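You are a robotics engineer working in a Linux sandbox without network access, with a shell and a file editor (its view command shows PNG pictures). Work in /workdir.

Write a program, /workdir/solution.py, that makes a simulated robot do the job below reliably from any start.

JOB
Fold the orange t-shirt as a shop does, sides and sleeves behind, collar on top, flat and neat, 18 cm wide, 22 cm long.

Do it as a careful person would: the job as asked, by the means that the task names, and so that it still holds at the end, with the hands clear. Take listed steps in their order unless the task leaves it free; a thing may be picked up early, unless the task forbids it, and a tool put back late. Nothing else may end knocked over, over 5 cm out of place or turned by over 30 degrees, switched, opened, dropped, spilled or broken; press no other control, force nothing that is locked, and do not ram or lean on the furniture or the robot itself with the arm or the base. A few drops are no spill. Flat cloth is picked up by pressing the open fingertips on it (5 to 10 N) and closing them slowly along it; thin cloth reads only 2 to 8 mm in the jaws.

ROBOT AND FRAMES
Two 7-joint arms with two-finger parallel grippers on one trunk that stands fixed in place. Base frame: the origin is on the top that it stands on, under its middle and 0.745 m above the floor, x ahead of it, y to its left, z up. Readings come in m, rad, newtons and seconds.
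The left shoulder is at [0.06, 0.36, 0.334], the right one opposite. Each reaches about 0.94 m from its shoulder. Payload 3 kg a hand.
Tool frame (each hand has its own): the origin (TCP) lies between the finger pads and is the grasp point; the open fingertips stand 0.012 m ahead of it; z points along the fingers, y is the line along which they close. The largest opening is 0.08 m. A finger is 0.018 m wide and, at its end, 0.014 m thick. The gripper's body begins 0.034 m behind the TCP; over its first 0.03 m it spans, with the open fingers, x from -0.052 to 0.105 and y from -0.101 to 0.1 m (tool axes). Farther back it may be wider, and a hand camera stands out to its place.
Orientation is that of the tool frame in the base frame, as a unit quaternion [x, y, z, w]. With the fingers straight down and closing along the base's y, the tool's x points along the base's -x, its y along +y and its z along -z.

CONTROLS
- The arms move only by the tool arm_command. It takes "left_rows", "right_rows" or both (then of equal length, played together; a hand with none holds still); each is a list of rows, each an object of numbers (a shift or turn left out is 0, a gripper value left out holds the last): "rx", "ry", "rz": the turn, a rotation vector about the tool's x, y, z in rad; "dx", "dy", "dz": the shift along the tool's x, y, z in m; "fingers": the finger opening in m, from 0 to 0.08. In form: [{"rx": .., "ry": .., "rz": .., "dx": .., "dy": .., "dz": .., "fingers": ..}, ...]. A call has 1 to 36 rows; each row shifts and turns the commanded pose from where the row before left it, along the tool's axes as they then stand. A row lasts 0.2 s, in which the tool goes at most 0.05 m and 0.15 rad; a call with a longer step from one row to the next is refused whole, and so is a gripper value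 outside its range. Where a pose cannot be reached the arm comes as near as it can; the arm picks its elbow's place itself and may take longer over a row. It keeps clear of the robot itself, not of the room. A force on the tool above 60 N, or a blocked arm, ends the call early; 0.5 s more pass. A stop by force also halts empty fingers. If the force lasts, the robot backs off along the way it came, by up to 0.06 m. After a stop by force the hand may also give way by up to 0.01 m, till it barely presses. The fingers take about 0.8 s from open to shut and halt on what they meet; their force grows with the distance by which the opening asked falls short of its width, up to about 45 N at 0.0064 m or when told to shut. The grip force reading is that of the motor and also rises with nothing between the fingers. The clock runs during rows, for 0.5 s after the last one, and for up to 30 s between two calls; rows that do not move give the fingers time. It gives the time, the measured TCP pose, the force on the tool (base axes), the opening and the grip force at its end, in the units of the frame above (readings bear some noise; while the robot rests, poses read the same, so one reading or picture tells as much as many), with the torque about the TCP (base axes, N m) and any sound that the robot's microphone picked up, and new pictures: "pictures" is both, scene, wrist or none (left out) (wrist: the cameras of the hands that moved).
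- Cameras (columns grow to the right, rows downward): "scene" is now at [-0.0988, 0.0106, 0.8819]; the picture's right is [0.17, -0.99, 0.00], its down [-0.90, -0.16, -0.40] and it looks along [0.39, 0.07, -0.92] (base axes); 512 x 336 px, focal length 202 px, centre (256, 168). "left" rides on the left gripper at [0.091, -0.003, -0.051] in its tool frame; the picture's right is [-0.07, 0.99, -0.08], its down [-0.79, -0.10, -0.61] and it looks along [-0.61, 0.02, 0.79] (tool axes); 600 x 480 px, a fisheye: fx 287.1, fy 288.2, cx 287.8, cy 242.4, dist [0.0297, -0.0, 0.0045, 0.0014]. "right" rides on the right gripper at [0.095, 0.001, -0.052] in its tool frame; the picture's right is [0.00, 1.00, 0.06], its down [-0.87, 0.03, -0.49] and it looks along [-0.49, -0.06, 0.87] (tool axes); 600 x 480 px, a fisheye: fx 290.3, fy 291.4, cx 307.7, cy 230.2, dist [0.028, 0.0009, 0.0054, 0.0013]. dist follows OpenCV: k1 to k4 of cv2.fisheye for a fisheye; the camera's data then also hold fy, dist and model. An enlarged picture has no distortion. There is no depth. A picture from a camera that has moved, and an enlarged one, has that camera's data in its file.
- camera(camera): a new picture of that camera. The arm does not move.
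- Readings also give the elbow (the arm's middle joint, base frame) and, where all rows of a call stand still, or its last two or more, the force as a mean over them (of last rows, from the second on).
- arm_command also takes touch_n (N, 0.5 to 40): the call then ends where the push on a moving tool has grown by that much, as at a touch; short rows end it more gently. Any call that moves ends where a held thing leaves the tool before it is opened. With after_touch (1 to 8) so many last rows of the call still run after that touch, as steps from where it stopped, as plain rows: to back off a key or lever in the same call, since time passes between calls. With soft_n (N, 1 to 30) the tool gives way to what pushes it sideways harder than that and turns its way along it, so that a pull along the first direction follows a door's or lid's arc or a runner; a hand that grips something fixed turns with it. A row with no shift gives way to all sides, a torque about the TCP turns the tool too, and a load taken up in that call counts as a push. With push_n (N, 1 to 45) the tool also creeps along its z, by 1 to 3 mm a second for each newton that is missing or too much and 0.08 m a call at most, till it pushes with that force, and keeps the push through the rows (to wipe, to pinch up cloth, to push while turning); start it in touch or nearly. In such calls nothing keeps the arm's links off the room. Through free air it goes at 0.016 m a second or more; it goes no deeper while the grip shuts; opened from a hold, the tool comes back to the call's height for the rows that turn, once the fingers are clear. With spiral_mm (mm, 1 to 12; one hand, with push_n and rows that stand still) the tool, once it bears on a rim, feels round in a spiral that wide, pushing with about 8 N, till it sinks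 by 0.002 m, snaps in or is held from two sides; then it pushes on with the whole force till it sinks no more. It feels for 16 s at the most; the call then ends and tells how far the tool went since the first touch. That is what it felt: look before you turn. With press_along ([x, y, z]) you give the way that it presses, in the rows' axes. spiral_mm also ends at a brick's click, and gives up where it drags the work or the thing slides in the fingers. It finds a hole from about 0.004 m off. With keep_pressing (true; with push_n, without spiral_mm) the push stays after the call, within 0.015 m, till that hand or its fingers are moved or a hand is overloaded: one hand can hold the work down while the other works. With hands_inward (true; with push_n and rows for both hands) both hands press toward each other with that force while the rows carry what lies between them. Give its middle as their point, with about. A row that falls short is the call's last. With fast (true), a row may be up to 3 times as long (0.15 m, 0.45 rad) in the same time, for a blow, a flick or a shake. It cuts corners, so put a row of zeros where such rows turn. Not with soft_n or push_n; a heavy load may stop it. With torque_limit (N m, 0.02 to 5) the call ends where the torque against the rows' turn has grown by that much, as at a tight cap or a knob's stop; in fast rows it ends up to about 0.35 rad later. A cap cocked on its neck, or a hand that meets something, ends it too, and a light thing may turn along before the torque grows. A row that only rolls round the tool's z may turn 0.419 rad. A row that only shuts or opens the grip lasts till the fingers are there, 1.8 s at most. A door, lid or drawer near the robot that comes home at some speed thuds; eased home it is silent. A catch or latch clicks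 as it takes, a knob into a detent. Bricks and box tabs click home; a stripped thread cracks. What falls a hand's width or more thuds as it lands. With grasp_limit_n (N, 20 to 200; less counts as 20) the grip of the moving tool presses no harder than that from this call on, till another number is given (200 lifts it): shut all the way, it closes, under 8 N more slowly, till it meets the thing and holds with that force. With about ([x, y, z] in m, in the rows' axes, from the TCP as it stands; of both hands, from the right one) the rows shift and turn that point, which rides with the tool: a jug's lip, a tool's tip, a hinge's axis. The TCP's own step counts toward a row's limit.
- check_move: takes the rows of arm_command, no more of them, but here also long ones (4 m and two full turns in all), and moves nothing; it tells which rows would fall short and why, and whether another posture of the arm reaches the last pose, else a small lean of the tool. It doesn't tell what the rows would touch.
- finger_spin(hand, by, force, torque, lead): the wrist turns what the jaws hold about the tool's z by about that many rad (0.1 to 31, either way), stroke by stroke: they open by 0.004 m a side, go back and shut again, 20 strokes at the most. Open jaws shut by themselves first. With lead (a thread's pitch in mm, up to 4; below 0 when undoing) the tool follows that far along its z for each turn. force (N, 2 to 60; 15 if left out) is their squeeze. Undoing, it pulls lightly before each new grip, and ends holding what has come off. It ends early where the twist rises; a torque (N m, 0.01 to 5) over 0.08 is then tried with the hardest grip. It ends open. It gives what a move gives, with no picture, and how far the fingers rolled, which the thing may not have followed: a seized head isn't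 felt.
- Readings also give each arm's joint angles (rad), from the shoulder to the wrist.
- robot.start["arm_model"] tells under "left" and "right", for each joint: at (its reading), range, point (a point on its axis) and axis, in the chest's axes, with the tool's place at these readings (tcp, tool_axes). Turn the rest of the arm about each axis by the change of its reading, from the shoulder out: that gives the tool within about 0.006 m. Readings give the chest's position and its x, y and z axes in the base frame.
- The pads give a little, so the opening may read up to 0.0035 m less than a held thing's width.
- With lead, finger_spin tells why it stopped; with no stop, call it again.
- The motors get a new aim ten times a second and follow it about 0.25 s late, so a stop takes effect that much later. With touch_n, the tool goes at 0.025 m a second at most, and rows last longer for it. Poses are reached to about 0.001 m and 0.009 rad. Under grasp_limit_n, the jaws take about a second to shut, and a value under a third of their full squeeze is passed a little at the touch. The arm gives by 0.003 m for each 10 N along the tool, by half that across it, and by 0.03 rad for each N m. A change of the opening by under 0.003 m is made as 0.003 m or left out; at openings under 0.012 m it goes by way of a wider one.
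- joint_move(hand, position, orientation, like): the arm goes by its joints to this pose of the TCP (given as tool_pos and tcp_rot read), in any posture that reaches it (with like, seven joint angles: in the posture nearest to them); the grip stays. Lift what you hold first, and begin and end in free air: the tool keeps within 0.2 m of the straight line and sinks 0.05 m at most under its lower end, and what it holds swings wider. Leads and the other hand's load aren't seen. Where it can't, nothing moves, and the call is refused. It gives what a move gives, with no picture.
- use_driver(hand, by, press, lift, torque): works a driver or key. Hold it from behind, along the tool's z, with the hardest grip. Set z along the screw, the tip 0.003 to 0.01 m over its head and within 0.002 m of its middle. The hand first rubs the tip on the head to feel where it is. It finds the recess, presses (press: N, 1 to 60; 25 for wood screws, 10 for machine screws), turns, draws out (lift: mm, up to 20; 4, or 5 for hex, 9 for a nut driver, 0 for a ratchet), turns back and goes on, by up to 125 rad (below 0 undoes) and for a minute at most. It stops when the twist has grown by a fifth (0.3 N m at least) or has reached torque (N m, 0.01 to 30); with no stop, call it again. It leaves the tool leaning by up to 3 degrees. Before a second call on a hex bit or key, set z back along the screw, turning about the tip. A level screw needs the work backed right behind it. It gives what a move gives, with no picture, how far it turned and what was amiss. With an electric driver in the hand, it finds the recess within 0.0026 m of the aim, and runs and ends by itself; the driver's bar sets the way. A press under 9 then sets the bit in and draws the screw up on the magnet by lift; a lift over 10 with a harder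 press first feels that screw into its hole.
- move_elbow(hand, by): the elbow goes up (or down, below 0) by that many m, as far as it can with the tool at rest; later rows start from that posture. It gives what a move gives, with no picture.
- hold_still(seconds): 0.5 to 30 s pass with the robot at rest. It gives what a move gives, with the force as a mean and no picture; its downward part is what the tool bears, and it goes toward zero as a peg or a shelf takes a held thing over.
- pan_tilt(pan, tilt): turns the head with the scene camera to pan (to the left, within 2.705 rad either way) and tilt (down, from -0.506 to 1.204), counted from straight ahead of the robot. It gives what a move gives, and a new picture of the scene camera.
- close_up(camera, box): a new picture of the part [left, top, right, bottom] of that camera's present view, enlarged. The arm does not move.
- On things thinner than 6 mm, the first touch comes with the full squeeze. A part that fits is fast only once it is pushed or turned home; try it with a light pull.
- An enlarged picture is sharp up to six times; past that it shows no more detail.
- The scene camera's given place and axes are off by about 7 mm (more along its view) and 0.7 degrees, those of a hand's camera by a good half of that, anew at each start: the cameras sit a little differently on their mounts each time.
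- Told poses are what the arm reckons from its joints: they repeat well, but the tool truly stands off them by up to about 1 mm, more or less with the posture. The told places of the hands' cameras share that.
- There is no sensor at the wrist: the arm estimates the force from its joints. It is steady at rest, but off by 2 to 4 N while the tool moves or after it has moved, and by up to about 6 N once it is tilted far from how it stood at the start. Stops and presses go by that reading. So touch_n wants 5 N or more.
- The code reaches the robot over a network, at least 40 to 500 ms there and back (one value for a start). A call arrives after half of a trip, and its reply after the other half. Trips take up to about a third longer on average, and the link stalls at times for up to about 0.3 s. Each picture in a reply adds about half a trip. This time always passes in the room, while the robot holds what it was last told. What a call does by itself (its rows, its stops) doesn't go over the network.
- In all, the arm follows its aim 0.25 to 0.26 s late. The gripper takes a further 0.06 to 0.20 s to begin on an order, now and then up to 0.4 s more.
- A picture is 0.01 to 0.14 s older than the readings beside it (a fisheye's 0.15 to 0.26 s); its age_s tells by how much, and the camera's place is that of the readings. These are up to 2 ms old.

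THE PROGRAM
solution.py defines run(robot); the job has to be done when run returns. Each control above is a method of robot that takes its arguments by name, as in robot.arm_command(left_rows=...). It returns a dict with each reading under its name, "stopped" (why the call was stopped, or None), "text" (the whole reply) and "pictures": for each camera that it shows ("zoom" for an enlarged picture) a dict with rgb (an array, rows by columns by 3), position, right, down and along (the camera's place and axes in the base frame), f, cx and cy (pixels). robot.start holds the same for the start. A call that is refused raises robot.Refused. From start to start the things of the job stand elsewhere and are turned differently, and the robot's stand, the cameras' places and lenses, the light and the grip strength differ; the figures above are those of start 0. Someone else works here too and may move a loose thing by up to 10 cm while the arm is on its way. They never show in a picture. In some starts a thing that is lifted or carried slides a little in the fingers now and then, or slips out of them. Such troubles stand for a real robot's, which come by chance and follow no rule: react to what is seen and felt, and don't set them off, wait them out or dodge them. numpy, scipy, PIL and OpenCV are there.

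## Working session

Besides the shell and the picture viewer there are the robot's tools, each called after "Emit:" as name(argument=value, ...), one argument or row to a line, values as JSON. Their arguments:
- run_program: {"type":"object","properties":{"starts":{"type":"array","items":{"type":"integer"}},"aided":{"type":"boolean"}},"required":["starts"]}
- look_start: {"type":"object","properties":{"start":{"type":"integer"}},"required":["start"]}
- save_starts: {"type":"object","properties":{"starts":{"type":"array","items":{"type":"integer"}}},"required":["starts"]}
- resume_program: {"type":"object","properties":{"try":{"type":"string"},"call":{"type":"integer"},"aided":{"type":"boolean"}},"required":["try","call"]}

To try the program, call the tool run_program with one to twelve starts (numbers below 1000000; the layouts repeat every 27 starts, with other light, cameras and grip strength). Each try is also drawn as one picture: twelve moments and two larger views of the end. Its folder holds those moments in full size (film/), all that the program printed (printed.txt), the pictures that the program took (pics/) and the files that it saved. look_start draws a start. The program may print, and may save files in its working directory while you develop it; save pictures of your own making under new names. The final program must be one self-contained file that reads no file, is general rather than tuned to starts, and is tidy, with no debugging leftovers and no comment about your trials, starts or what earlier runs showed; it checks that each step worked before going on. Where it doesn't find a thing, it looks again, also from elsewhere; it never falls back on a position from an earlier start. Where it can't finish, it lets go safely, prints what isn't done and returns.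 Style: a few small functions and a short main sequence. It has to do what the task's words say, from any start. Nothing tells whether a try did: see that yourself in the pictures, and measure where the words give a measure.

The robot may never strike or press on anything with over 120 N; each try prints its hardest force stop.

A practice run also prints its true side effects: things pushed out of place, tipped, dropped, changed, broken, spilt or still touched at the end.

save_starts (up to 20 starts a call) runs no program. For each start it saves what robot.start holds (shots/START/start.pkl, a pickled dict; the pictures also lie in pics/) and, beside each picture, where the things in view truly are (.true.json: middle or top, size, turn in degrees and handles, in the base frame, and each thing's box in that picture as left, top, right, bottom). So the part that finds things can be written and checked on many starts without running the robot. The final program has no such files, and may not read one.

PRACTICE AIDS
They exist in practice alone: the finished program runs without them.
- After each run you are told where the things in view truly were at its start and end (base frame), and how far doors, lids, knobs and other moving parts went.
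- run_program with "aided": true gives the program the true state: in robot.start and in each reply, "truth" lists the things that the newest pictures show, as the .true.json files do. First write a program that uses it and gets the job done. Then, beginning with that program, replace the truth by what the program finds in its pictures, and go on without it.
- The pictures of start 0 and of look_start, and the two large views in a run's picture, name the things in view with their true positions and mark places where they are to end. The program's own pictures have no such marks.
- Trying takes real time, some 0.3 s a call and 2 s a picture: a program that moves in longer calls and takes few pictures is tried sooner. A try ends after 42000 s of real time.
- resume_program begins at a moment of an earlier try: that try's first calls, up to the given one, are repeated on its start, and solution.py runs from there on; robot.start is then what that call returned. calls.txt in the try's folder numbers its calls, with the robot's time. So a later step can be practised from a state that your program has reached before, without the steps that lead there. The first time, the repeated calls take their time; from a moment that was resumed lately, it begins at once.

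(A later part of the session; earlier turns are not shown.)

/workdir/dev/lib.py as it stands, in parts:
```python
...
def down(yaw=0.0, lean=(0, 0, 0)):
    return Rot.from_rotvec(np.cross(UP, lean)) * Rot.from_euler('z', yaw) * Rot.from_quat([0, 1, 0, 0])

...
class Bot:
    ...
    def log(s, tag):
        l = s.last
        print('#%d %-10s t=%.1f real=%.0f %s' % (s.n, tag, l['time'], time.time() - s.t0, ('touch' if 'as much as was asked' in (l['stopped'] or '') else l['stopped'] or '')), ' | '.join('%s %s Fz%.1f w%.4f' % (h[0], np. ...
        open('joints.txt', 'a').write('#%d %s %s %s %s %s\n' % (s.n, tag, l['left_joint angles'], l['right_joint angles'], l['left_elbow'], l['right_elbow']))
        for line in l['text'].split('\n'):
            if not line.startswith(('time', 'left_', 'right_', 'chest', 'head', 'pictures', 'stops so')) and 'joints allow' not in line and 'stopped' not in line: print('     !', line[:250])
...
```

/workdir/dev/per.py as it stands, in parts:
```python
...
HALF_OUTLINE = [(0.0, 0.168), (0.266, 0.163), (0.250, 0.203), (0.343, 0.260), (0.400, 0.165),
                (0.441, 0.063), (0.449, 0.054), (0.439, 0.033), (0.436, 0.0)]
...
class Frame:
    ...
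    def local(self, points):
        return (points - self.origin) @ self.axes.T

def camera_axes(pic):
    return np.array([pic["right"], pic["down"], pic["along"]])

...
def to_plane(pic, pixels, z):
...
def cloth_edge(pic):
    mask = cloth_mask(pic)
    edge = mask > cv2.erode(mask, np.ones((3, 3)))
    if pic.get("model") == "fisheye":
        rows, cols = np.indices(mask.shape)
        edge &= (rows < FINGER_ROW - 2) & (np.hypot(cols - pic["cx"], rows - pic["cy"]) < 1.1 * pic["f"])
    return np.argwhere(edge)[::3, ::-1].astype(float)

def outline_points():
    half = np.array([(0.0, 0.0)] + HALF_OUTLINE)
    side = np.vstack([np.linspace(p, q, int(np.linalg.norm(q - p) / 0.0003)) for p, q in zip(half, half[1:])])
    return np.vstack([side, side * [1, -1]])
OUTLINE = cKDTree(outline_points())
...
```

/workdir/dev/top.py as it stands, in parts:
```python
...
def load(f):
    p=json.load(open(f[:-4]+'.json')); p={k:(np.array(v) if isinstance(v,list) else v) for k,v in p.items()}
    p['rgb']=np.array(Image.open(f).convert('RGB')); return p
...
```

View /workdir/dev/m.png

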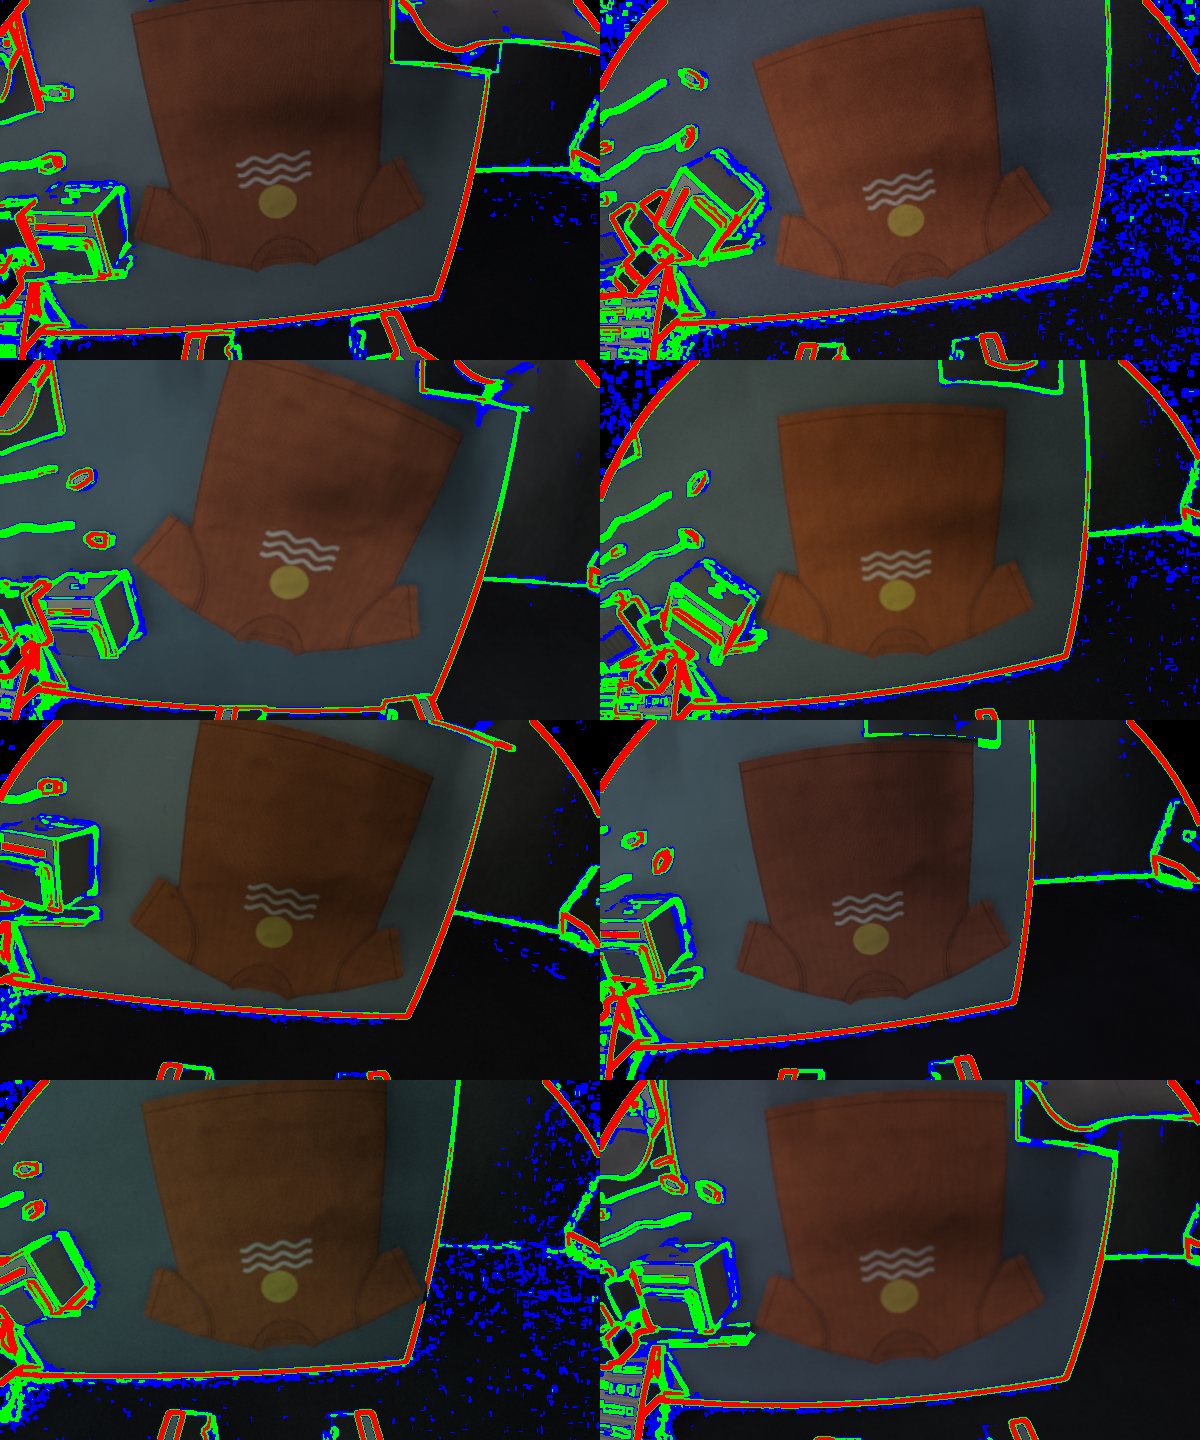

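```bash
cd /workdir && cat > dev/t5.py <<'EOF'
import sys,glob,time; sys.path.insert(0,'/workdir/dev')
from top import *
import per
per.HALF_OUTLINE[:]=[(0.0,0.1665),(0.264,0.1665),(0.249,0.204),(0.342,0.261),(0.399,0.165),(0.440,0.064),(0.449,0.054),(0.438,0.033),(0.435,0.0)]
per.OUTLINE=per.cKDTree(per.outline_points())
from per import *
from scipy.spatial.transform import Rotation as Rot
def tf(sh):
    c=np.array(sh['own_corners']); hem=(c[0]+c[1])/2; d=c[3]-c[2]+c[0]-c[1]
    return Frame(*hem,np.arctan2(d[1],d[0])-np.pi/2)
def corr(pic,e):
    A=camera_axes(pic); B=Rot.from_rotvec(e[3:6]).as_matrix()@A
    return {**pic,'position':pic['position']+e[:3]@A,'right':B[0],'down':B[1],'along':B[2],'f':pic['f']*(1+e[6]),'fy':pic['fy']*(1+e[6])}
for R in sorted(glob.glob('runs/014_*')):
    T=tf([t for t in json.load(open(R+'/truth2.json')) if 'shirt' in t['name']][0])
    pics=[load(f) for f in sorted(glob.glob(R+'/pics/*left.png'))[-2:]]; edges=[cloth_edge(p) for p in pics]
    for sf in (1e-6,0.03):
        sig=np.array([.005,.005,.008,.008,.008,.008,sf])
        def res(e): return np.r_[OUTLINE.query(T.local(np.vstack([to_plane(corr(p,e),g,T.origin[2]+0.002) for p,g in zip(pics,edges)]))[:,:2])[0],0.003*e/sig]
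        s=least_squares(res,np.zeros(7),x_scale=sig,loss='soft_l1',f_scale=0.003)
        print(R[-7:],np.round(s.x[:3]*1000,1),np.round(np.degrees(s.x[3:6]),2),'f %.3f'%s.x[6],'rms %.2f'%(1000*np.sqrt(np.mean(s.fun[:-7]**2))))
EOF
python3 dev/t5.py
```

```text
start29 [ 3.1  0.7 -3.3] [ 0.29 -0.38 -0.31] f 0.000 rms 1.98
start29 [ 3.1  0.4 -7.7] [ 0.33 -0.37 -0.31] f 0.009 rms 1.97
start33 [ 0.1  3.2 -2.6] [ 0.51 -0.34  0.04] f 0.000 rms 2.17
start33 [  0.2   2.4 -10.9] [ 0.61 -0.33  0.06] f 0.017 rms 2.16
start35 [ 2.7  1.  -7.8] [ 0.56  0.19 -0.46] f 0.000 rms 1.96
start35 [  2.8   0.4 -14.7] [ 0.64  0.19 -0.45] f 0.014 rms 1.95
start39 [ 3.9 -9.3 -9.2] [ 0.67 -0.21  0.43] f 0.000 rms 1.71
start39 [  4.  -10.6 -26. ] [ 0.84 -0.19  0.42] f 0.034 rms 1.63
start42 [ 6.5 -3.  14.6] [-0.06  0.31 -0.19] f 0.000 rms 1.93
start42 [ 6.6 -3.3  6.9] [ 0.01  0.33 -0.19] f 0.016 rms 1.93
start45 [ 3.8 -4.5 -6.4] [ 0.43 -0.02 -0.22] f 0.000 rms 2.40
start45 [ 3.7 -4.6 -7.8] [ 0.44 -0.03 -0.22] f 0.003 rms 2.40
start51 [-2.3 -4.6  0.3] [ 0.34 -0.26 -0.4 ] f 0.000 rms 1.78
start51 [-2.3 -4.8 -1.1] [ 0.36 -0.26 -0.4 ] f 0.003 rms 1.78
start53 [-3.5 -4.  -2.9] [ 0.17 -0.33 -0.34] f 0.000 rms 1.77
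start53 [-3.7 -4.4 -8.1] [ 0.23 -0.35 -0.34] f 0.010 rms 1.76
```

```bash
cd /workdir && cat > dev/main.py <<'EOF'
"""Fold an orange t-shirt that lies open and face up, the way a shop does.

The shirt is never turned over. Both hands pinch it on a fold line, lift it till it hangs, and lay it
down so that the hanging ends land underneath: first the sides and sleeves, then the lower half.
Lengths are in metres. A hand pose is (x, y, z, yaw, pitch, roll), counted from fingers straight down.
"""
from collections import namedtuple
from contextlib import suppress

import cv2
import numpy as np
from scipy.optimize import least_squares
from scipy.spatial import cKDTree
from scipy.spatial.transform import Rotation
from scipy.stats import siegelslopes

WIDTH, LENGTH, TOLERANCE = 0.18, 0.22, 0.02

# Half of a t-shirt's cut as (distance from the hem, distance from the middle); its scale is fitted.
CUT = np.array([(0.0, 0.0), (0.0, 0.1665), (0.264, 0.1665), (0.249, 0.204), (0.342, 0.261),
                (0.399, 0.165), (0.440, 0.064), (0.449, 0.054), (0.438, 0.033), (0.435, 0.0)])
HEM_GRIP, SHOULDER_GRIP, SIDE_GRIP = 0.014, 0.418, -0.086
MIDDLE_GRIP = 0.228

# Ways of the hands as (distance left of the strip's middle, height) and (distance past the grip, height).
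SIDES_OUT = [(-0.10, 0.345), (0.115, 0.175), (0.135, 0.168)]
SIDES_APEX = [(0.092, 0.193)]
SIDES_BACK = [(-0.018, 0.075), (-0.052, 0.052), (-0.075, 0.030)]
HEM_UP = [(0.055, 0.13), (0.145, 0.265)]
HEM_DOWN = [(0.145, 0.235), (0.025, 0.13), (-0.08, 0.04)]

HANDS = ("left", "right")
PARKED = {"left": [0.36, 0.36, 0.36, -np.pi / 2, 0, 0], "right": [0.33, -0.27, 0.36, np.pi / 2, 0, 0]}
NEAREST_X, WALL_GAP, CLUTTER_GAP = 0.158, 0.065, 0.215
OPENING, CLOTH_IN_JAWS = 0.04, 0.0024
FINGER_ROW = 300
MOUNT_SPREAD = np.array([0.004, 0.004, 0.008, 0.007, 0.007, 0.007])
FINGERS_DOWN = Rotation.from_quat([0, 1, 0, 0])

Shirt = namedtuple("Shirt", "frame scale mount")


class Unfinished(Exception):
    """A step has failed; the message tells how."""


class Frame:
    """A place and heading on the table, with coordinates (along, left, up)."""

    def __init__(self, origin, angle):
        self.origin, self.angle = np.array(origin), angle
        self.axes = Rotation.from_euler("z", angle).as_matrix().T

    def at(self, along, left=0.0, up=0.0):
        return self.origin + np.array([along, left, up]) @ self.axes

    def local(self, points):
        return (points - self.origin) @ self.axes.T

    def pose(self, along, left, up, turn=0.0, lean=(0.0, 0.0)):
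        lean_x, lean_y = np.dot(lean, self.axes[:2, :2])
        return np.r_[self.at(along, left, up), self.angle + turn, lean_x, -lean_y]


# ---------------------------------------------------------------- moving

def row_between(start, end):
    before, after = (Rotation.from_euler("zyx", pose[3:]) * FINGERS_DOWN for pose in (start, end))
    change = np.r_[before.inv().apply(end[:3] - start[:3]), (before.inv() * after).as_rotvec()]
    return dict(zip(("dx", "dy", "dz", "rx", "ry", "rz"), change.tolist()))


def paced(ways, step):
    """Cut the hands' ways into rows that keep time with each other, and start and end gently."""
    legs = np.diff(ways, axis=1)
    rows = np.maximum(np.linalg.norm(legs[..., :3], axis=2) / step, np.abs(legs[..., 3:]).sum(axis=2) / 0.14)
    marks = np.r_[0, np.cumsum(rows.max(axis=0) + 1e-6)]
    pace = np.convolve(np.ones(int(np.ceil(marks[-1]))), np.ones(4))
    times = np.r_[0, np.cumsum(pace)] / pace.sum() * marks[-1]
    return [np.column_stack([np.interp(times, marks, values) for values in way.T]) for way in ways]


class Arms:
    """Both hands, with their commanded poses and the latest readings."""

    def __init__(self, robot):
        self.robot, self.reading = robot, robot.start
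        self.pose = {hand: np.zeros(6) for hand in HANDS}
        self.follow(HANDS, 0.0)

    def follow(self, hands, slack):
        """Take over the measured pose where it has left the commanded one."""
        for hand in hands:
            angles = (Rotation.from_quat(self.reading[hand + "_tcp_rot"]) * FINGERS_DOWN).as_euler("zyx")
            shift = self.reading[hand + "_tool_pos"] - self.pose[hand][:3]
            turn = (angles - self.pose[hand][3:] + np.pi) % (2 * np.pi) - np.pi
            self.pose[hand] = self.pose[hand] + np.r_[shift * (np.linalg.norm(shift) > slack),
                                                      turn * (np.linalg.norm(turn) > 0.025)]

    def command(self, rows, **options):
        self.reading = self.robot.arm_command(**{hand + "_rows": rows[hand] for hand in rows}, **options)
        stopped = self.reading["stopped"]
        self.follow(rows, 0.0 if stopped or "push_n" in options else 0.003)
        if stopped and "touch_n" not in options:
            raise Unfinished(f"a move was stopped ({stopped})")
        if "out of reach" in self.reading["text"]:
            raise Unfinished("a place is out of reach")

    def move(self, ways, step=0.045, fingers=None, **options):
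        """Take each named hand to a pose, or through a list of poses."""
        paths = dict(zip(ways, paced([np.vstack([self.pose[hand], ways[hand]]) for hand in ways], step)))
        grip = {} if fingers is None else {"fingers": fingers}
        for first in range(0, max(map(len, paths.values())) - 1, 36):
            rows = {}
            for hand, path in paths.items():
                part = path[first:first + 37]
                rows[hand] = [{**row_between(*pair), **grip} for pair in zip(part, part[1:])]
                self.pose[hand] = part[-1]
            self.command(rows, **options)
            if self.reading["stopped"]:
                break

    def to_height(self, hands, z, **options):
        self.move({hand: np.r_[self.pose[hand][:2], z, self.pose[hand][3:]] for hand in hands}, **options)

    def touch(self, hand):
        self.to_height([hand], self.pose[hand][2] - 0.06, step=0.004, touch_n=6)
        if not self.reading["stopped"]:
            raise Unfinished("the fingers did not meet the cloth")

    def holds(self, hand):
        return CLOTH_IN_JAWS < self.reading[hand + "_gripper_width"] < 0.02

    def picture(self):
        self.command({"left": [{}]}, pictures="wrist")
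        return self.reading["pictures"]["left"]

    def park(self):
        self.to_height(HANDS, 0.25, fingers=OPENING)
        self.move({"right": PARKED["right"]})


# ---------------------------------------------------------------- seeing

def on_table(picture, pixels, z, mount=np.zeros(6)):
    """Where the pixels' rays meet the level z. mount corrects the camera's told place and axes."""
    xy = (pixels - [picture["cx"], picture["cy"]]) / [picture["f"], picture.get("fy", picture["f"])]
    ahead = np.ones(len(xy))
    if picture.get("model") == "fisheye":
        angle = radius = np.linalg.norm(xy, axis=1) + 1e-9
        for _ in range(6):
            angle = radius / np.polyval([*picture["dist"][::-1], 1], angle ** 2)
        ahead = radius / np.tan(angle)
    axes = np.array([picture["right"], picture["down"], picture["along"]])
    place = picture["position"] + mount[:3] @ axes
    rays = Rotation.from_rotvec(mount[3:]).apply(np.c_[xy, ahead]) @ axes
    return place + rays * (z - place[2]) / np.minimum(rays[:, 2:], -1e-3)


def cloth_mask(picture):
    """The largest orange patch of a picture, its print included."""
    red, _, blue = cv2.split(cv2.GaussianBlur(picture["rgb"].astype(np.float32), (0, 0), 0.8))
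    orange = ((red - blue) / (red + blue + 20) > 0.2).astype(np.uint8)
    orange[FINGER_ROW:] = 0
    orange = cv2.morphologyEx(orange, cv2.MORPH_OPEN, np.ones((3, 3)))
    contours = cv2.findContours(orange, cv2.RETR_EXTERNAL, cv2.CHAIN_APPROX_NONE)[0]
    largest = sorted(contours, key=cv2.contourArea)[-1:]
    return cv2.drawContours(np.zeros_like(orange), largest, -1, 1, cv2.FILLED)


def cloth_edge(picture):
    """Pixels on the cloth's rim, without those where only the view ends."""
    mask = cloth_mask(picture)[:FINGER_ROW]
    pixels = np.argwhere(cv2.morphologyEx(mask, cv2.MORPH_GRADIENT, np.ones((3, 3))))[::5, ::-1]
    return pixels[np.linalg.norm(pixels - [picture["cx"], picture["cy"]], axis=1) < 1.05 * picture["f"]]


def outline():
    side = np.vstack([np.linspace(a, b, int(np.linalg.norm(b - a) / 0.0003)) for a, b in zip(CUT, CUT[1:])])
    return cKDTree(np.vstack([side, side * [1, -1]]))


def off_outline(shirt, picture, edge, cut=outline()):
    """How far each rim pixel lies from the outline of the open shirt."""
    points = shirt.frame.local(on_table(picture, edge, shirt.frame.origin[2], shirt.mount))
    return cut.query(points[:, :2] / shirt.scale)[0]


def fit_shirt(pictures):
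    """Fit the open shirt and the hand camera's mounting error together; None if they don't fit."""
    views = [(picture, cloth_edge(picture)) for picture in pictures]
    if min(len(edge) for _, edge in views) < 50:
        return None
    middle = on_table(*views[0], 0.0).mean(axis=0)
    guess = np.r_[middle[0] - 0.25, middle[1], 0.0, 0.0, 1.0, np.zeros(6)]
    spread = np.r_[0.1, 0.1, 0.01, 0.4, 0.03, MOUNT_SPREAD]

    def shirt(values):
        return Shirt(Frame(values[:3], values[3]), values[4], values[5:])

    def misfit(values, weight):
        distances = [off_outline(shirt(values), *view) for view in views]
        return np.concatenate(distances + [(values - guess) / spread * weight] * 10)

    values = guess
    for scale, weight in ((0.03, 0.02), (0.003, 0.001)):
        values = least_squares(misfit, values, loss="soft_l1", f_scale=scale, x_scale=spread,
                               max_nfev=25, args=(weight,)).x
    fits = all(np.mean(off_outline(shirt(values), *view) < 0.012) > 0.75 for view in views)
    return shirt(values) if fits else None


def table_features(picture, shirt, contrast):
    """Points of the table's level at which the picture shows an edge other than the shirt's."""
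    light = np.log(cv2.GaussianBlur(picture["rgb"].astype(np.float32), (0, 0), 1.0) + 10)
    steps = cv2.morphologyEx(light, cv2.MORPH_GRADIENT, np.ones((5, 5))).max(axis=2)
    steps[cv2.dilate(cloth_mask(picture), np.ones((13, 13))) > 0] = 0
    return on_table(picture, np.argwhere(steps > contrast)[:, ::-1], shirt.frame.origin[2], shirt.mount)


def find_wall(picture, shirt):
    """A frame on the table's far edge that faces the wall behind it."""
    points = table_features(picture, shirt, 0.5)
    chest = shirt.frame.at(0.35)
    points = points[points[:, 0] > chest[0]]
    lanes = chest[1] + np.linspace(-0.18, 0.18, 19)
    ends = [points[np.abs(points[:, 1] - y) < 0.005, 0].min(initial=1.0) for y in lanes]
    slope, x = siegelslopes(ends, lanes)
    return Frame([x, 0.0, chest[2]], -np.arctan(slope))


def find_spot(picture, shirt, wall):
    """Where to lay the shirt so that the hands keep clear of the wall and of the things on the right."""
    points = table_features(picture, shirt, 0.25)
    clutter = wall.local(points[(points[:, 0] > 0.22) & (points[:, 1] < shirt.frame.at(0.2)[1])])
    limit = clutter[clutter[:, 0] < -0.04, 1].max(initial=-1.0)
    along, left, _ = wall.local(np.array([0.23, 0.06, 0.0]))
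    along = min(along, -WALL_GAP - 0.015 - SHOULDER_GRIP * shirt.scale)
    return Frame(wall.at(along, max(left, limit + CLUTTER_GAP)), wall.angle)


def glimpse(arms):
    """The rough middle of the shirt by the head camera, which looks around if need be."""
    for pan in (None, 0.0, 0.7, -0.7):
        if pan is None:
            reply = arms.robot.camera(camera="scene")
        else:
            arms.move({"left": PARKED["left"]})
            reply = arms.robot.pan_tilt(pan=pan, tilt=1.1)
        picture = reply["pictures"]["scene"]
        pixels = np.argwhere(cloth_mask(picture))[:, ::-1]
        if len(pixels) > 400:
            return Frame(on_table(picture, pixels, 0.0).mean(axis=0), 0.0)
    raise Unfinished("no orange shirt is in sight")


def survey(arms):
    """Find the open shirt, the wall and a free spot, from three views of the left hand's camera."""
    for _ in range(3):
        middle, pictures = glimpse(arms), []
        for along, up, turn in ((0.055, 0.37, -np.pi), (-0.06, 0.37, 0.0), (0.08, 0.26, 0.0)):
            arms.move({"left": middle.pose(along, 0.0, up, turn)}, fingers=OPENING)
            pictures.append(arms.picture())
        shirt = fit_shirt(pictures)
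        if shirt:
            wall = find_wall(pictures[2], shirt)
            return shirt, wall, find_spot(pictures[1], shirt, wall)
        arms.move({"left": PARKED["left"]})
    raise Unfinished("the shirt does not lie open and flat")


def measure(arms, shirt, near):
    """The rectangle round the folded cloth near a frame: a frame at its far end, its width and its length."""
    arms.move({"left": near.pose(0.0, 0.0, 0.36, -np.pi / 2)})
    picture = arms.picture()
    points = on_table(picture, cloth_edge(picture), near.origin[2] + 0.008, shirt.mount)
    turn = np.radians(cv2.minAreaRect(points[:, :2].astype(np.float32))[2]) - near.angle
    frame = Frame(near.origin, near.angle + (turn + np.pi / 4) % (np.pi / 2) - np.pi / 4)
    low, high = frame.local(points).min(axis=0), frame.local(points).max(axis=0)
    return Frame(frame.at(high[0], (low[1] + high[1]) / 2), frame.angle), high[1] - low[1], high[0] - low[0]


# ---------------------------------------------------------------- folding

def side_grips(frame, shirt, way):
    """Poses with the left hand at the shoulder, leaning away from the wall, and the right at the hem."""
    return {"left": [frame.pose(SHOULDER_GRIP * shirt.scale, left, up, 0.0, (-0.2, 0.0)) for left, up in way],
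            "right": [frame.pose(HEM_GRIP, left, up, np.pi) for left, up in way]}


def middle_grips(collar, way):
    """Poses with the hands side by side across the strip, leaning apart."""
    return {hand: [collar.pose(along - MIDDLE_GRIP, side * (WIDTH / 2 - 0.022), up, -side * np.pi / 2,
                               (0.0, side * 0.15)) for along, up in way] for hand, side in zip(HANDS, (1, -1))}


def shift_needed(shirt, wall):
    """How far the shirt must go lengthwise so that the hands have room at its hem and shoulder."""
    forward = NEAREST_X - shirt.frame.at(HEM_GRIP, SIDE_GRIP)[0]
    back = WALL_GAP + wall.local(shirt.frame.at(SHOULDER_GRIP * shirt.scale, SIDE_GRIP))[0]
    if max(forward, back) <= 0:
        return 0.0
    spare = min(0.02, -(forward + back) / 2)
    return forward + spare if forward > 0 else -back - spare


def slide(arms, shirt, shift):
    """Draw the open shirt along the table under the spread fingertips."""
    start = 0.34 if shift > 0 else 0.12
    arms.move({"left": shirt.frame.pose(start, 0.0, 0.04)}, fingers=0.08)
    arms.touch("left")
    height = shirt.frame.local(arms.pose["left"][:3])[2]
    arms.move({"left": shirt.frame.pose(start + shift, 0.2 * abs(shift), height)}, step=0.008, push_n=6)
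    arms.to_height(["left"], 0.25)
    arms.move({"left": PARKED["left"]})


def pinch(arms, force):
    """Gather the cloth under both hands into their jaws; let go again unless both have it."""
    for hand in HANDS:
        arms.touch(hand)
    rows = [{}] * 2 + [{"fingers": width} for width in np.linspace(OPENING, 0.0, 7)[1:].tolist()]
    arms.command(dict.fromkeys(HANDS, rows), push_n=force)
    if all(map(arms.holds, HANDS)):
        return True
    arms.command(dict.fromkeys(HANDS, [{"fingers": OPENING}]))
    return False


def release(arms, away):
    """Open the jaws and draw them off the fold, toward its outside."""
    arms.command(dict.fromkeys(HANDS, [{"fingers": 0.028}, {}]))
    arms.move({hand: arms.pose[hand] + np.r_[0.01 * away[:2], 0.05, 0, 0, 0] for hand in HANDS}, step=0.02)
    arms.park()


def carry(arms, grips, step):
    arms.move(grips, step)
    if not all(map(arms.holds, HANDS)):
        raise Unfinished("the cloth slipped out of the fingers")


def take_side(arms):
    """Pinch the open shirt at both ends of its right fold line."""
    force = 7
    for _ in range(6):
        shirt, wall, spot = survey(arms)
        shift = shift_needed(shirt, wall)
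        if shift:
            slide(arms, shirt, shift)
            continue
        arms.move(side_grips(shirt.frame, shirt, [(SIDE_GRIP, 0.22), (SIDE_GRIP, 0.045)]))
        picture = arms.picture()
        edge = cloth_edge(picture)
        if len(edge) > 20 and np.mean(off_outline(shirt, picture, edge) < 0.01) > 0.6:
            if pinch(arms, force):
                return shirt, spot
            force = 10
        arms.park()
        arms.move({"left": PARKED["left"]})
    raise Unfinished("the open shirt could not be picked up")


def fold_sides(arms):
    """Lay the shirt down as a strip, with both sides and sleeves underneath."""
    shirt, spot = take_side(arms)
    carry(arms, side_grips(shirt.frame, shirt, [(SIDE_GRIP, 0.08), (-0.02, 0.3)]), 0.025)
    carry(arms, side_grips(spot, shirt, [(-0.03, 0.385), (SIDES_OUT[0][0], 0.375)]), 0.025)
    for way in (SIDES_OUT, SIDES_APEX, SIDES_BACK):
        carry(arms, side_grips(spot, shirt, way), 0.02)
    release(arms, -spot.axes[1])
    return shirt, Frame(spot.at(LENGTH), spot.angle)


def fold_hem(arms, shirt, middle):
    """Lay the strip down again with its lower half underneath."""
    for force in (7, 9, 10):
        collar, width, length = measure(arms, shirt, middle)
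        print(f"Sides folded: the strip is {100 * width:.1f} cm wide and {100 * length:.1f} cm long.")
        if abs(width - WIDTH) > 2 * TOLERANCE or length < 1.8 * LENGTH:
            raise Unfinished("the sides do not lie behind the shirt")
        above = middle_grips(collar, [(0.0, 0.24)])
        for hand in HANDS:
            arms.move({hand: above[hand]})
        arms.move(middle_grips(collar, [(0.0, 0.045)]))
        if pinch(arms, force):
            break
        arms.park()
    else:
        raise Unfinished("the strip could not be picked up")
    for way in (HEM_UP, HEM_DOWN):
        carry(arms, middle_grips(collar, way), 0.022)
    release(arms, -collar.axes[0])
    return Frame(collar.at(HEM_DOWN[-1][0] - LENGTH / 2), collar.angle)


def check(arms, shirt, middle):
    _, width, length = measure(arms, shirt, middle)
    print(f"Lower half folded: the shirt is {100 * width:.1f} cm wide and {100 * length:.1f} cm long.")
    arms.move({"left": PARKED["left"]})
    if max(abs(width - WIDTH), abs(length - LENGTH)) > TOLERANCE:
        raise Unfinished("the folded shirt does not have the size asked for")


def let_go(arms):
    """Put down what is still held, open the hands and lift them clear."""
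    holding = [hand for hand in HANDS if arms.holds(hand)]
    with suppress(Unfinished, arms.robot.Refused):
        if holding:
            arms.to_height(holding, 0.06, step=0.005, touch_n=10)
    with suppress(Unfinished, arms.robot.Refused):
        arms.command(dict.fromkeys(HANDS, [{"fingers": OPENING}]))
        for hand in HANDS:
            arms.to_height([hand], max(0.25, arms.pose[hand][2]))


def run(robot):
    arms = Arms(robot)
    try:
        arms.move({"right": PARKED["right"]}, fingers=OPENING)
        shirt, strip = fold_sides(arms)
        check(arms, shirt, fold_hem(arms, shirt, strip))
    except (Unfinished, robot.Refused) as problem:
        let_go(arms)
        print(f"The shirt is not folded as asked: {problem}.")
EOF
cat > dev/wrap.py <<'EOF'


# ======== dev wrapper
import time as _time, json as _json, os as _os
_run = run
def _log(*a):
    with open('log.txt', 'a') as f: print(*a, file=f)
def _shirt(r): return next((t for t in (r.get('truth') or []) if 'shirt' in t['name']), None)
class _Spy:
    def __init__(s, robot):
        s._r = robot; s.start = robot.start; s.Refused = robot.Refused; s.n = 0; s.t0 = _time.time(); s.last = robot.start; s.sh = _shirt(robot.start)
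    def __getattr__(s, name):
        def call(**kw):
            import inspect
            tag = '/'.join(f.function for f in inspect.stack()[1:7] if f.function not in ('command', 'move', 'inner', 'run', '<module>', 'main'))
            r = getattr(s._r, name)(**kw); s.n += 1
            if 'left_tool_pos' in r:
                s.last = r
                _log('#%d %s t=%.1f real=%.0f %s' % (s.n, tag, r['time'], _time.time() - s.t0, 'touch' if 'as much as was asked' in (r['stopped'] or '') else r['stopped'] or ''),
                     ' | '.join('%s %s F%s w%.4f' % (h[0], np.round(r[h + '_tool_pos'], 4).tolist(), r[h + '_force'], r[h + '_gripper_width']) for h in HANDS))
                open('joints.txt', 'a').write('#%d %s %s %s %s\n' % (s.n, r['left_joint angles'], r['right_joint angles'], r['left_elbow'], r['right_elbow']))
                for line in r['text'].split('\n'):
                    if not line.startswith(('time', 'left_', 'right_', 'chest', 'head', 'pictures', 'stops so')) and 'joints allow' not in line and 'stopped' not in line: _log('     !', line[:250])
            sh = _shirt(r)
            if sh:
                if not s.sh or np.abs(np.array(sh['own_corners']) - s.sh['own_corners']).max() > 0.0015 or abs(sh['top_z'] - s.sh['top_z']) > 0.0015:
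                    _log('     own', sh['own_corners'], 'neck', sh['neck'], 'top', sh['top_z'], 'corners', sh['corners'])
                s.sh = sh
                open('truth.jsonl', 'a').write(_json.dumps(dict(n=s.n, tag=tag, **sh)) + '\n')
            return r
        return call
def _hook(name, after):
    f = globals()[name]
    def inner(*a, **k):
        out = f(*a, **k); after(out, *a); return out
    globals()[name] = inner
def _true(sh):
    c = np.array(sh['own_corners']); d = c[3] - c[2] + c[0] - c[1]
    return Frame((c[0] + c[1]) / 2, np.arctan2(d[1], d[0]) - np.pi / 2)
def _surveyed(out, arms):
    shirt, wall, spot = out
    _log('SURVEY', np.round(shirt.frame.origin, 4), 'ang %.1f scale %.3f' % (np.degrees(shirt.frame.angle), shirt.scale), 'mount', np.round(shirt.mount, 4), 'wall %.3f %.1f' % (wall.origin[0], np.degrees(wall.angle)), 'spot', np.round(spot.origin, 3), 'shift %.3f' % shift_needed(shirt, wall))
    if arms.robot.sh:
        T = _true(arms.robot.sh)
        _log('   ERR H', np.round(1000 * T.local(shirt.frame.at(HEM_GRIP, SIDE_GRIP)) - [1000 * HEM_GRIP, 1000 * SIDE_GRIP, 0], 1), 'S', np.round(1000 * T.local(shirt.frame.at(SHOULDER_GRIP * shirt.scale, SIDE_GRIP)) - [1000 * SHOULDER_GRIP, 1000 * SIDE_GRIP, 0], 1))
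_state = {}
def _measured(out, arms, *a):
    _state['frame'] = out[0]; _state['arms'] = arms
    _log('MEASURE', np.round(out[0].origin, 3), 'ang %.1f w %.3f l %.3f' % (np.degrees(out[0].angle), out[1], out[2]))
    sh = arms.robot.sh
    if sh:
        L = lambda p: np.round(1000 * out[0].local(np.array(p))).astype(int).tolist()
        _log('   LOCAL own', L(sh['own_corners']), 'neck', L(sh['neck']), 'corners', L(sh['corners']), 'top %.0f' % (1000 * (sh['top_z'] - out[0].origin[2])))
    k = _state['k'] = _state.get('k', 0) + 1
    cv2.imwrite('measure%d.png' % k, arms.reading['pictures']['left']['rgb'][..., ::-1])
_hook('survey', _surveyed); _hook('measure', _measured)
def _zoom(spy, name):
    pic = spy.camera(camera='scene')['pictures']['scene']; px = np.argwhere(cloth_mask(pic))[:, ::-1]
    c = (px.min(0) + px.max(0)) // 2; h = max(32, int((px.max(0) - px.min(0)).max() // 2 + 6))
    cv2.imwrite(name, spy.close_up(camera='scene', box=[int(v) for v in (*(c - h), *(c + h))])['pictures']['zoom']['rgb'][..., ::-1])
def run(robot):
    spy = _Spy(robot); _log('CWD', _os.getcwd())
    if '_variant' in globals(): _variant(robot)
    _run(spy)
    _zoom(spy, 'final.png')
EOF
cat > dev/t6.py <<'EOF'
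import sys,glob,time,pickle; sys.path.insert(0,'/workdir/dev')
from top import *
from main import *
def tf(sh):
    c=np.array(sh['own_corners']); d=c[3]-c[2]+c[0]-c[1]
    return Frame((c[0]+c[1])/2,np.arctan2(d[1],d[0])-np.pi/2)
for R in sorted(glob.glob('runs/014_*')):
    T=tf([t for t in json.load(open(R+'/truth2.json')) if 'shirt' in t['name']][0])
    pics=[load(f) for f in sorted(glob.glob(R+'/pics/*left.png'))[-2:]]
    t=time.time(); s=fit_shirt(pics); t=time.time()-t
    w=find_wall(pics[1],s); sp=find_spot(pics[1],s,w)
    print(R[-7:],'H',np.round(1000*T.local(s.frame.at(0.014,-0.08))-[14,-80,0],1),'S',np.round(1000*T.local(s.frame.at(0.418*s.scale,-0.08))-[418,-80,0],1),'scale %.3f'%s.scale,np.round(s.mount*1000),'t %.1f'%t,'wall %.3f %.1f'%(w.origin[0],np.degrees(w.angle)),'spot',np.round(sp.origin,3),'shift %.3f'%shift_needed(s,w))
for s in range(27):
    d=pickle.load(open(f'shots/{s}/start.pkl','rb')); p=d['pictures']['scene']
    sh=[t for t in json.load(open(f'shots/{s}/pics/000_scene.true.json'))['things'] if 'shirt' in t['name']][0]
    px=np.argwhere(cloth_mask(p))[:,::-1]; print(s,len(px),np.round(on_table(p,px,0.).mean(0)-tf(sh).at(0.225),3)[:2],end='; ')
EOF
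python3 dev/t6.py
```

```text
start29 H [ 0.2 -0.6  3.8] S [-2.5  1.5  3.8] scale 0.993 [ 3.  1.  2. -2.  7.  3.] t 0.3 wall 0.647 0.8 spot [ 0.151  0.059 -0.003] shift 0.093
start33 H [-3.6  0.6 -2.3] S [-1.6 -1.7 -2.3] scale 1.005 [ 1.  2.  2. -5.  4.  2.] t 0.3 wall 0.740 5.8 spot [ 0.221  0.147 -0.005] shift 0.000
start35 H [ 0.3 -2.   1.5] S [-2.6  1.   1.5] scale 0.993 [ 1. -0. -1. -7.  2.  0.] t 0.4 wall 0.744 -4.2 spot [ 0.23   0.06  -0.001] shift 0.040
start39 H [1.4 1.1 8.7] S [-4.4 -0.7  8.7] scale 0.986 [ 5. -5. -5. -5.  1. -2.] t 0.3 wall 0.736 5.7 spot [0.224 0.118 0.006] shift 0.000
start42 H [-5.4 -1.   8. ] S [1.9 1.4 8. ] scale 1.018 [ 4.  1.  5.  1.  2. -1.] t 0.3 wall 0.687 -1.4 spot [0.183 0.061 0.003] shift 0.000
start45 H [ 0.4 -1.2  6. ] S [-3.   0.8  6. ] scale 0.992 [ 3. -2. -3. -2.  3.  1.] t 0.2 wall 0.699 5.6 spot [0.187 0.147 0.001] shift 0.000
start51 H [-2.1 -0.9  5.4] S [-0.2  0.8  5.4] scale 1.005 [-1. -2. -1. -3.  3.  3.] t 0.3 wall 0.749 4.6 spot [0.229 0.066 0.005] shift 0.000
start53 H [ 0.8 -0.6  8.4] S [-2.7 -0.9  8.4] scale 0.992 [-3. -2. -2. -2.  5.  5.] t 0.3 wall 0.639 0.4 spot [0.144 0.059 0.004] shift 0.056
0 5937 [ 0.004 -0.016]; 1 5820 [-0.013 -0.02 ]; 2 7974 [-0.023  0.002]; 3 5127 [-0.01   0.013]; 4 8635 [-0.004  0.005]; 5 5906 [-0.027 -0.002]; 6 4787 [-0.009  0.006]; 7 6516 [-0.019  0.004]; 8 8766 [-0.02   0.013]; 9 6191 [-0.021  0.002]; 10 9378 [-0.021  0.006]; 11 5133 [-0.011  0.005]; 12 6830 [0.    0.004]; 13 8273 [-0.033 -0.006]; 14 7221 [-0.023  0.002]; 15 6479 [-0.041 -0.013]; 16 6209 [-0.021 -0.001]; 17 6207 [-0.021  0.005]; 18 8007 [ 0.004 -0.021]; 19 5279 [-0.008  0.007]; 20 7068 [-0.017  0.007]; 21 4844 [-0.028  0.002]; 22 8347 [-0.015 -0.01 ]; 23 7467 [-0.015 -0.01 ]; 24 6029 [-0.044 -0.004]; 25 8270 [-0.025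 -0.01 ]; 26 7704 [-0.008  0.   ]; 
```

```bash
cd /workdir && python3 - <<'EOF'
s=open('dev/main.py').read()
old=s[s.index("    def misfit(values, weight):"):s.index("    fits = all(")]
new='''    def misfit(values, reach):
        distances = np.concatenate([off_outline(shirt(values), *view) for view in views])
        return np.r_[distances / np.hypot(distances, reach), 0.5 * (values - guess) / spread]

    values = guess
    for reach in (0.15, 0.03, 0.006):
        values = least_squares(misfit, values, x_scale=spread, max_nfev=20, args=(reach,)).x
'''
open('dev/main.py','w').write(s.replace(old,new))
EOF
python3 dev/t6.py | head -8; cat dev/main.py dev/wrap.py > solution.py
```

```text
start29 H [ 0.3 -0.5  3.6] S [-2.4  1.5  3.6] scale 0.993 [ 3.  1.  2. -2.  7.  3.] t 0.4 wall 0.647 0.8 spot [ 0.151  0.059 -0.003] shift 0.093
start33 H [-3.6  0.7 -2.7] S [-1.5 -1.8 -2.7] scale 1.005 [ 1.  2.  2. -5.  4.  2.] t 0.4 wall 0.740 5.8 spot [ 0.221  0.147 -0.005] shift 0.000
start35 H [ 0.3 -2.   1.2] S [-2.5  1.1  1.2] scale 0.993 [ 1.  0. -1. -7.  3.  1.] t 0.4 wall 0.744 -4.3 spot [ 0.23   0.06  -0.001] shift 0.039
start39 H [1.7 1.1 8.7] S [-4.4 -0.6  8.7] scale 0.986 [ 5. -4. -5. -4.  1. -2.] t 0.4 wall 0.735 5.7 spot [0.224 0.118 0.006] shift 0.000
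start42 H [-5.4 -1.   8. ] S [1.9 1.5 8. ] scale 1.017 [ 4.  1.  5.  1.  2. -1.] t 0.4 wall 0.687 -1.4 spot [0.183 0.061 0.003] shift 0.000
start45 H [ 0.8 -1.3  6.1] S [-2.9  0.9  6.1] scale 0.991 [ 3. -2. -3. -2.  3. -0.] t 0.4 wall 0.699 5.7 spot [0.188 0.147 0.001] shift 0.000
start51 H [-2.1 -0.9  5. ] S [-0.1  0.7  5. ] scale 1.005 [-1. -2. -1. -2.  3.  3.] t 0.3 wall 0.749 4.6 spot [0.229 0.066 0.005] shift 0.000
start53 H [ 0.8 -0.7  8. ] S [-2.6 -0.9  8. ] scale 0.992 [-3. -2. -2. -1.  5.  5.] t 0.3 wall 0.639 0.4 spot [0.144 0.059 0.004] shift 0.056
```

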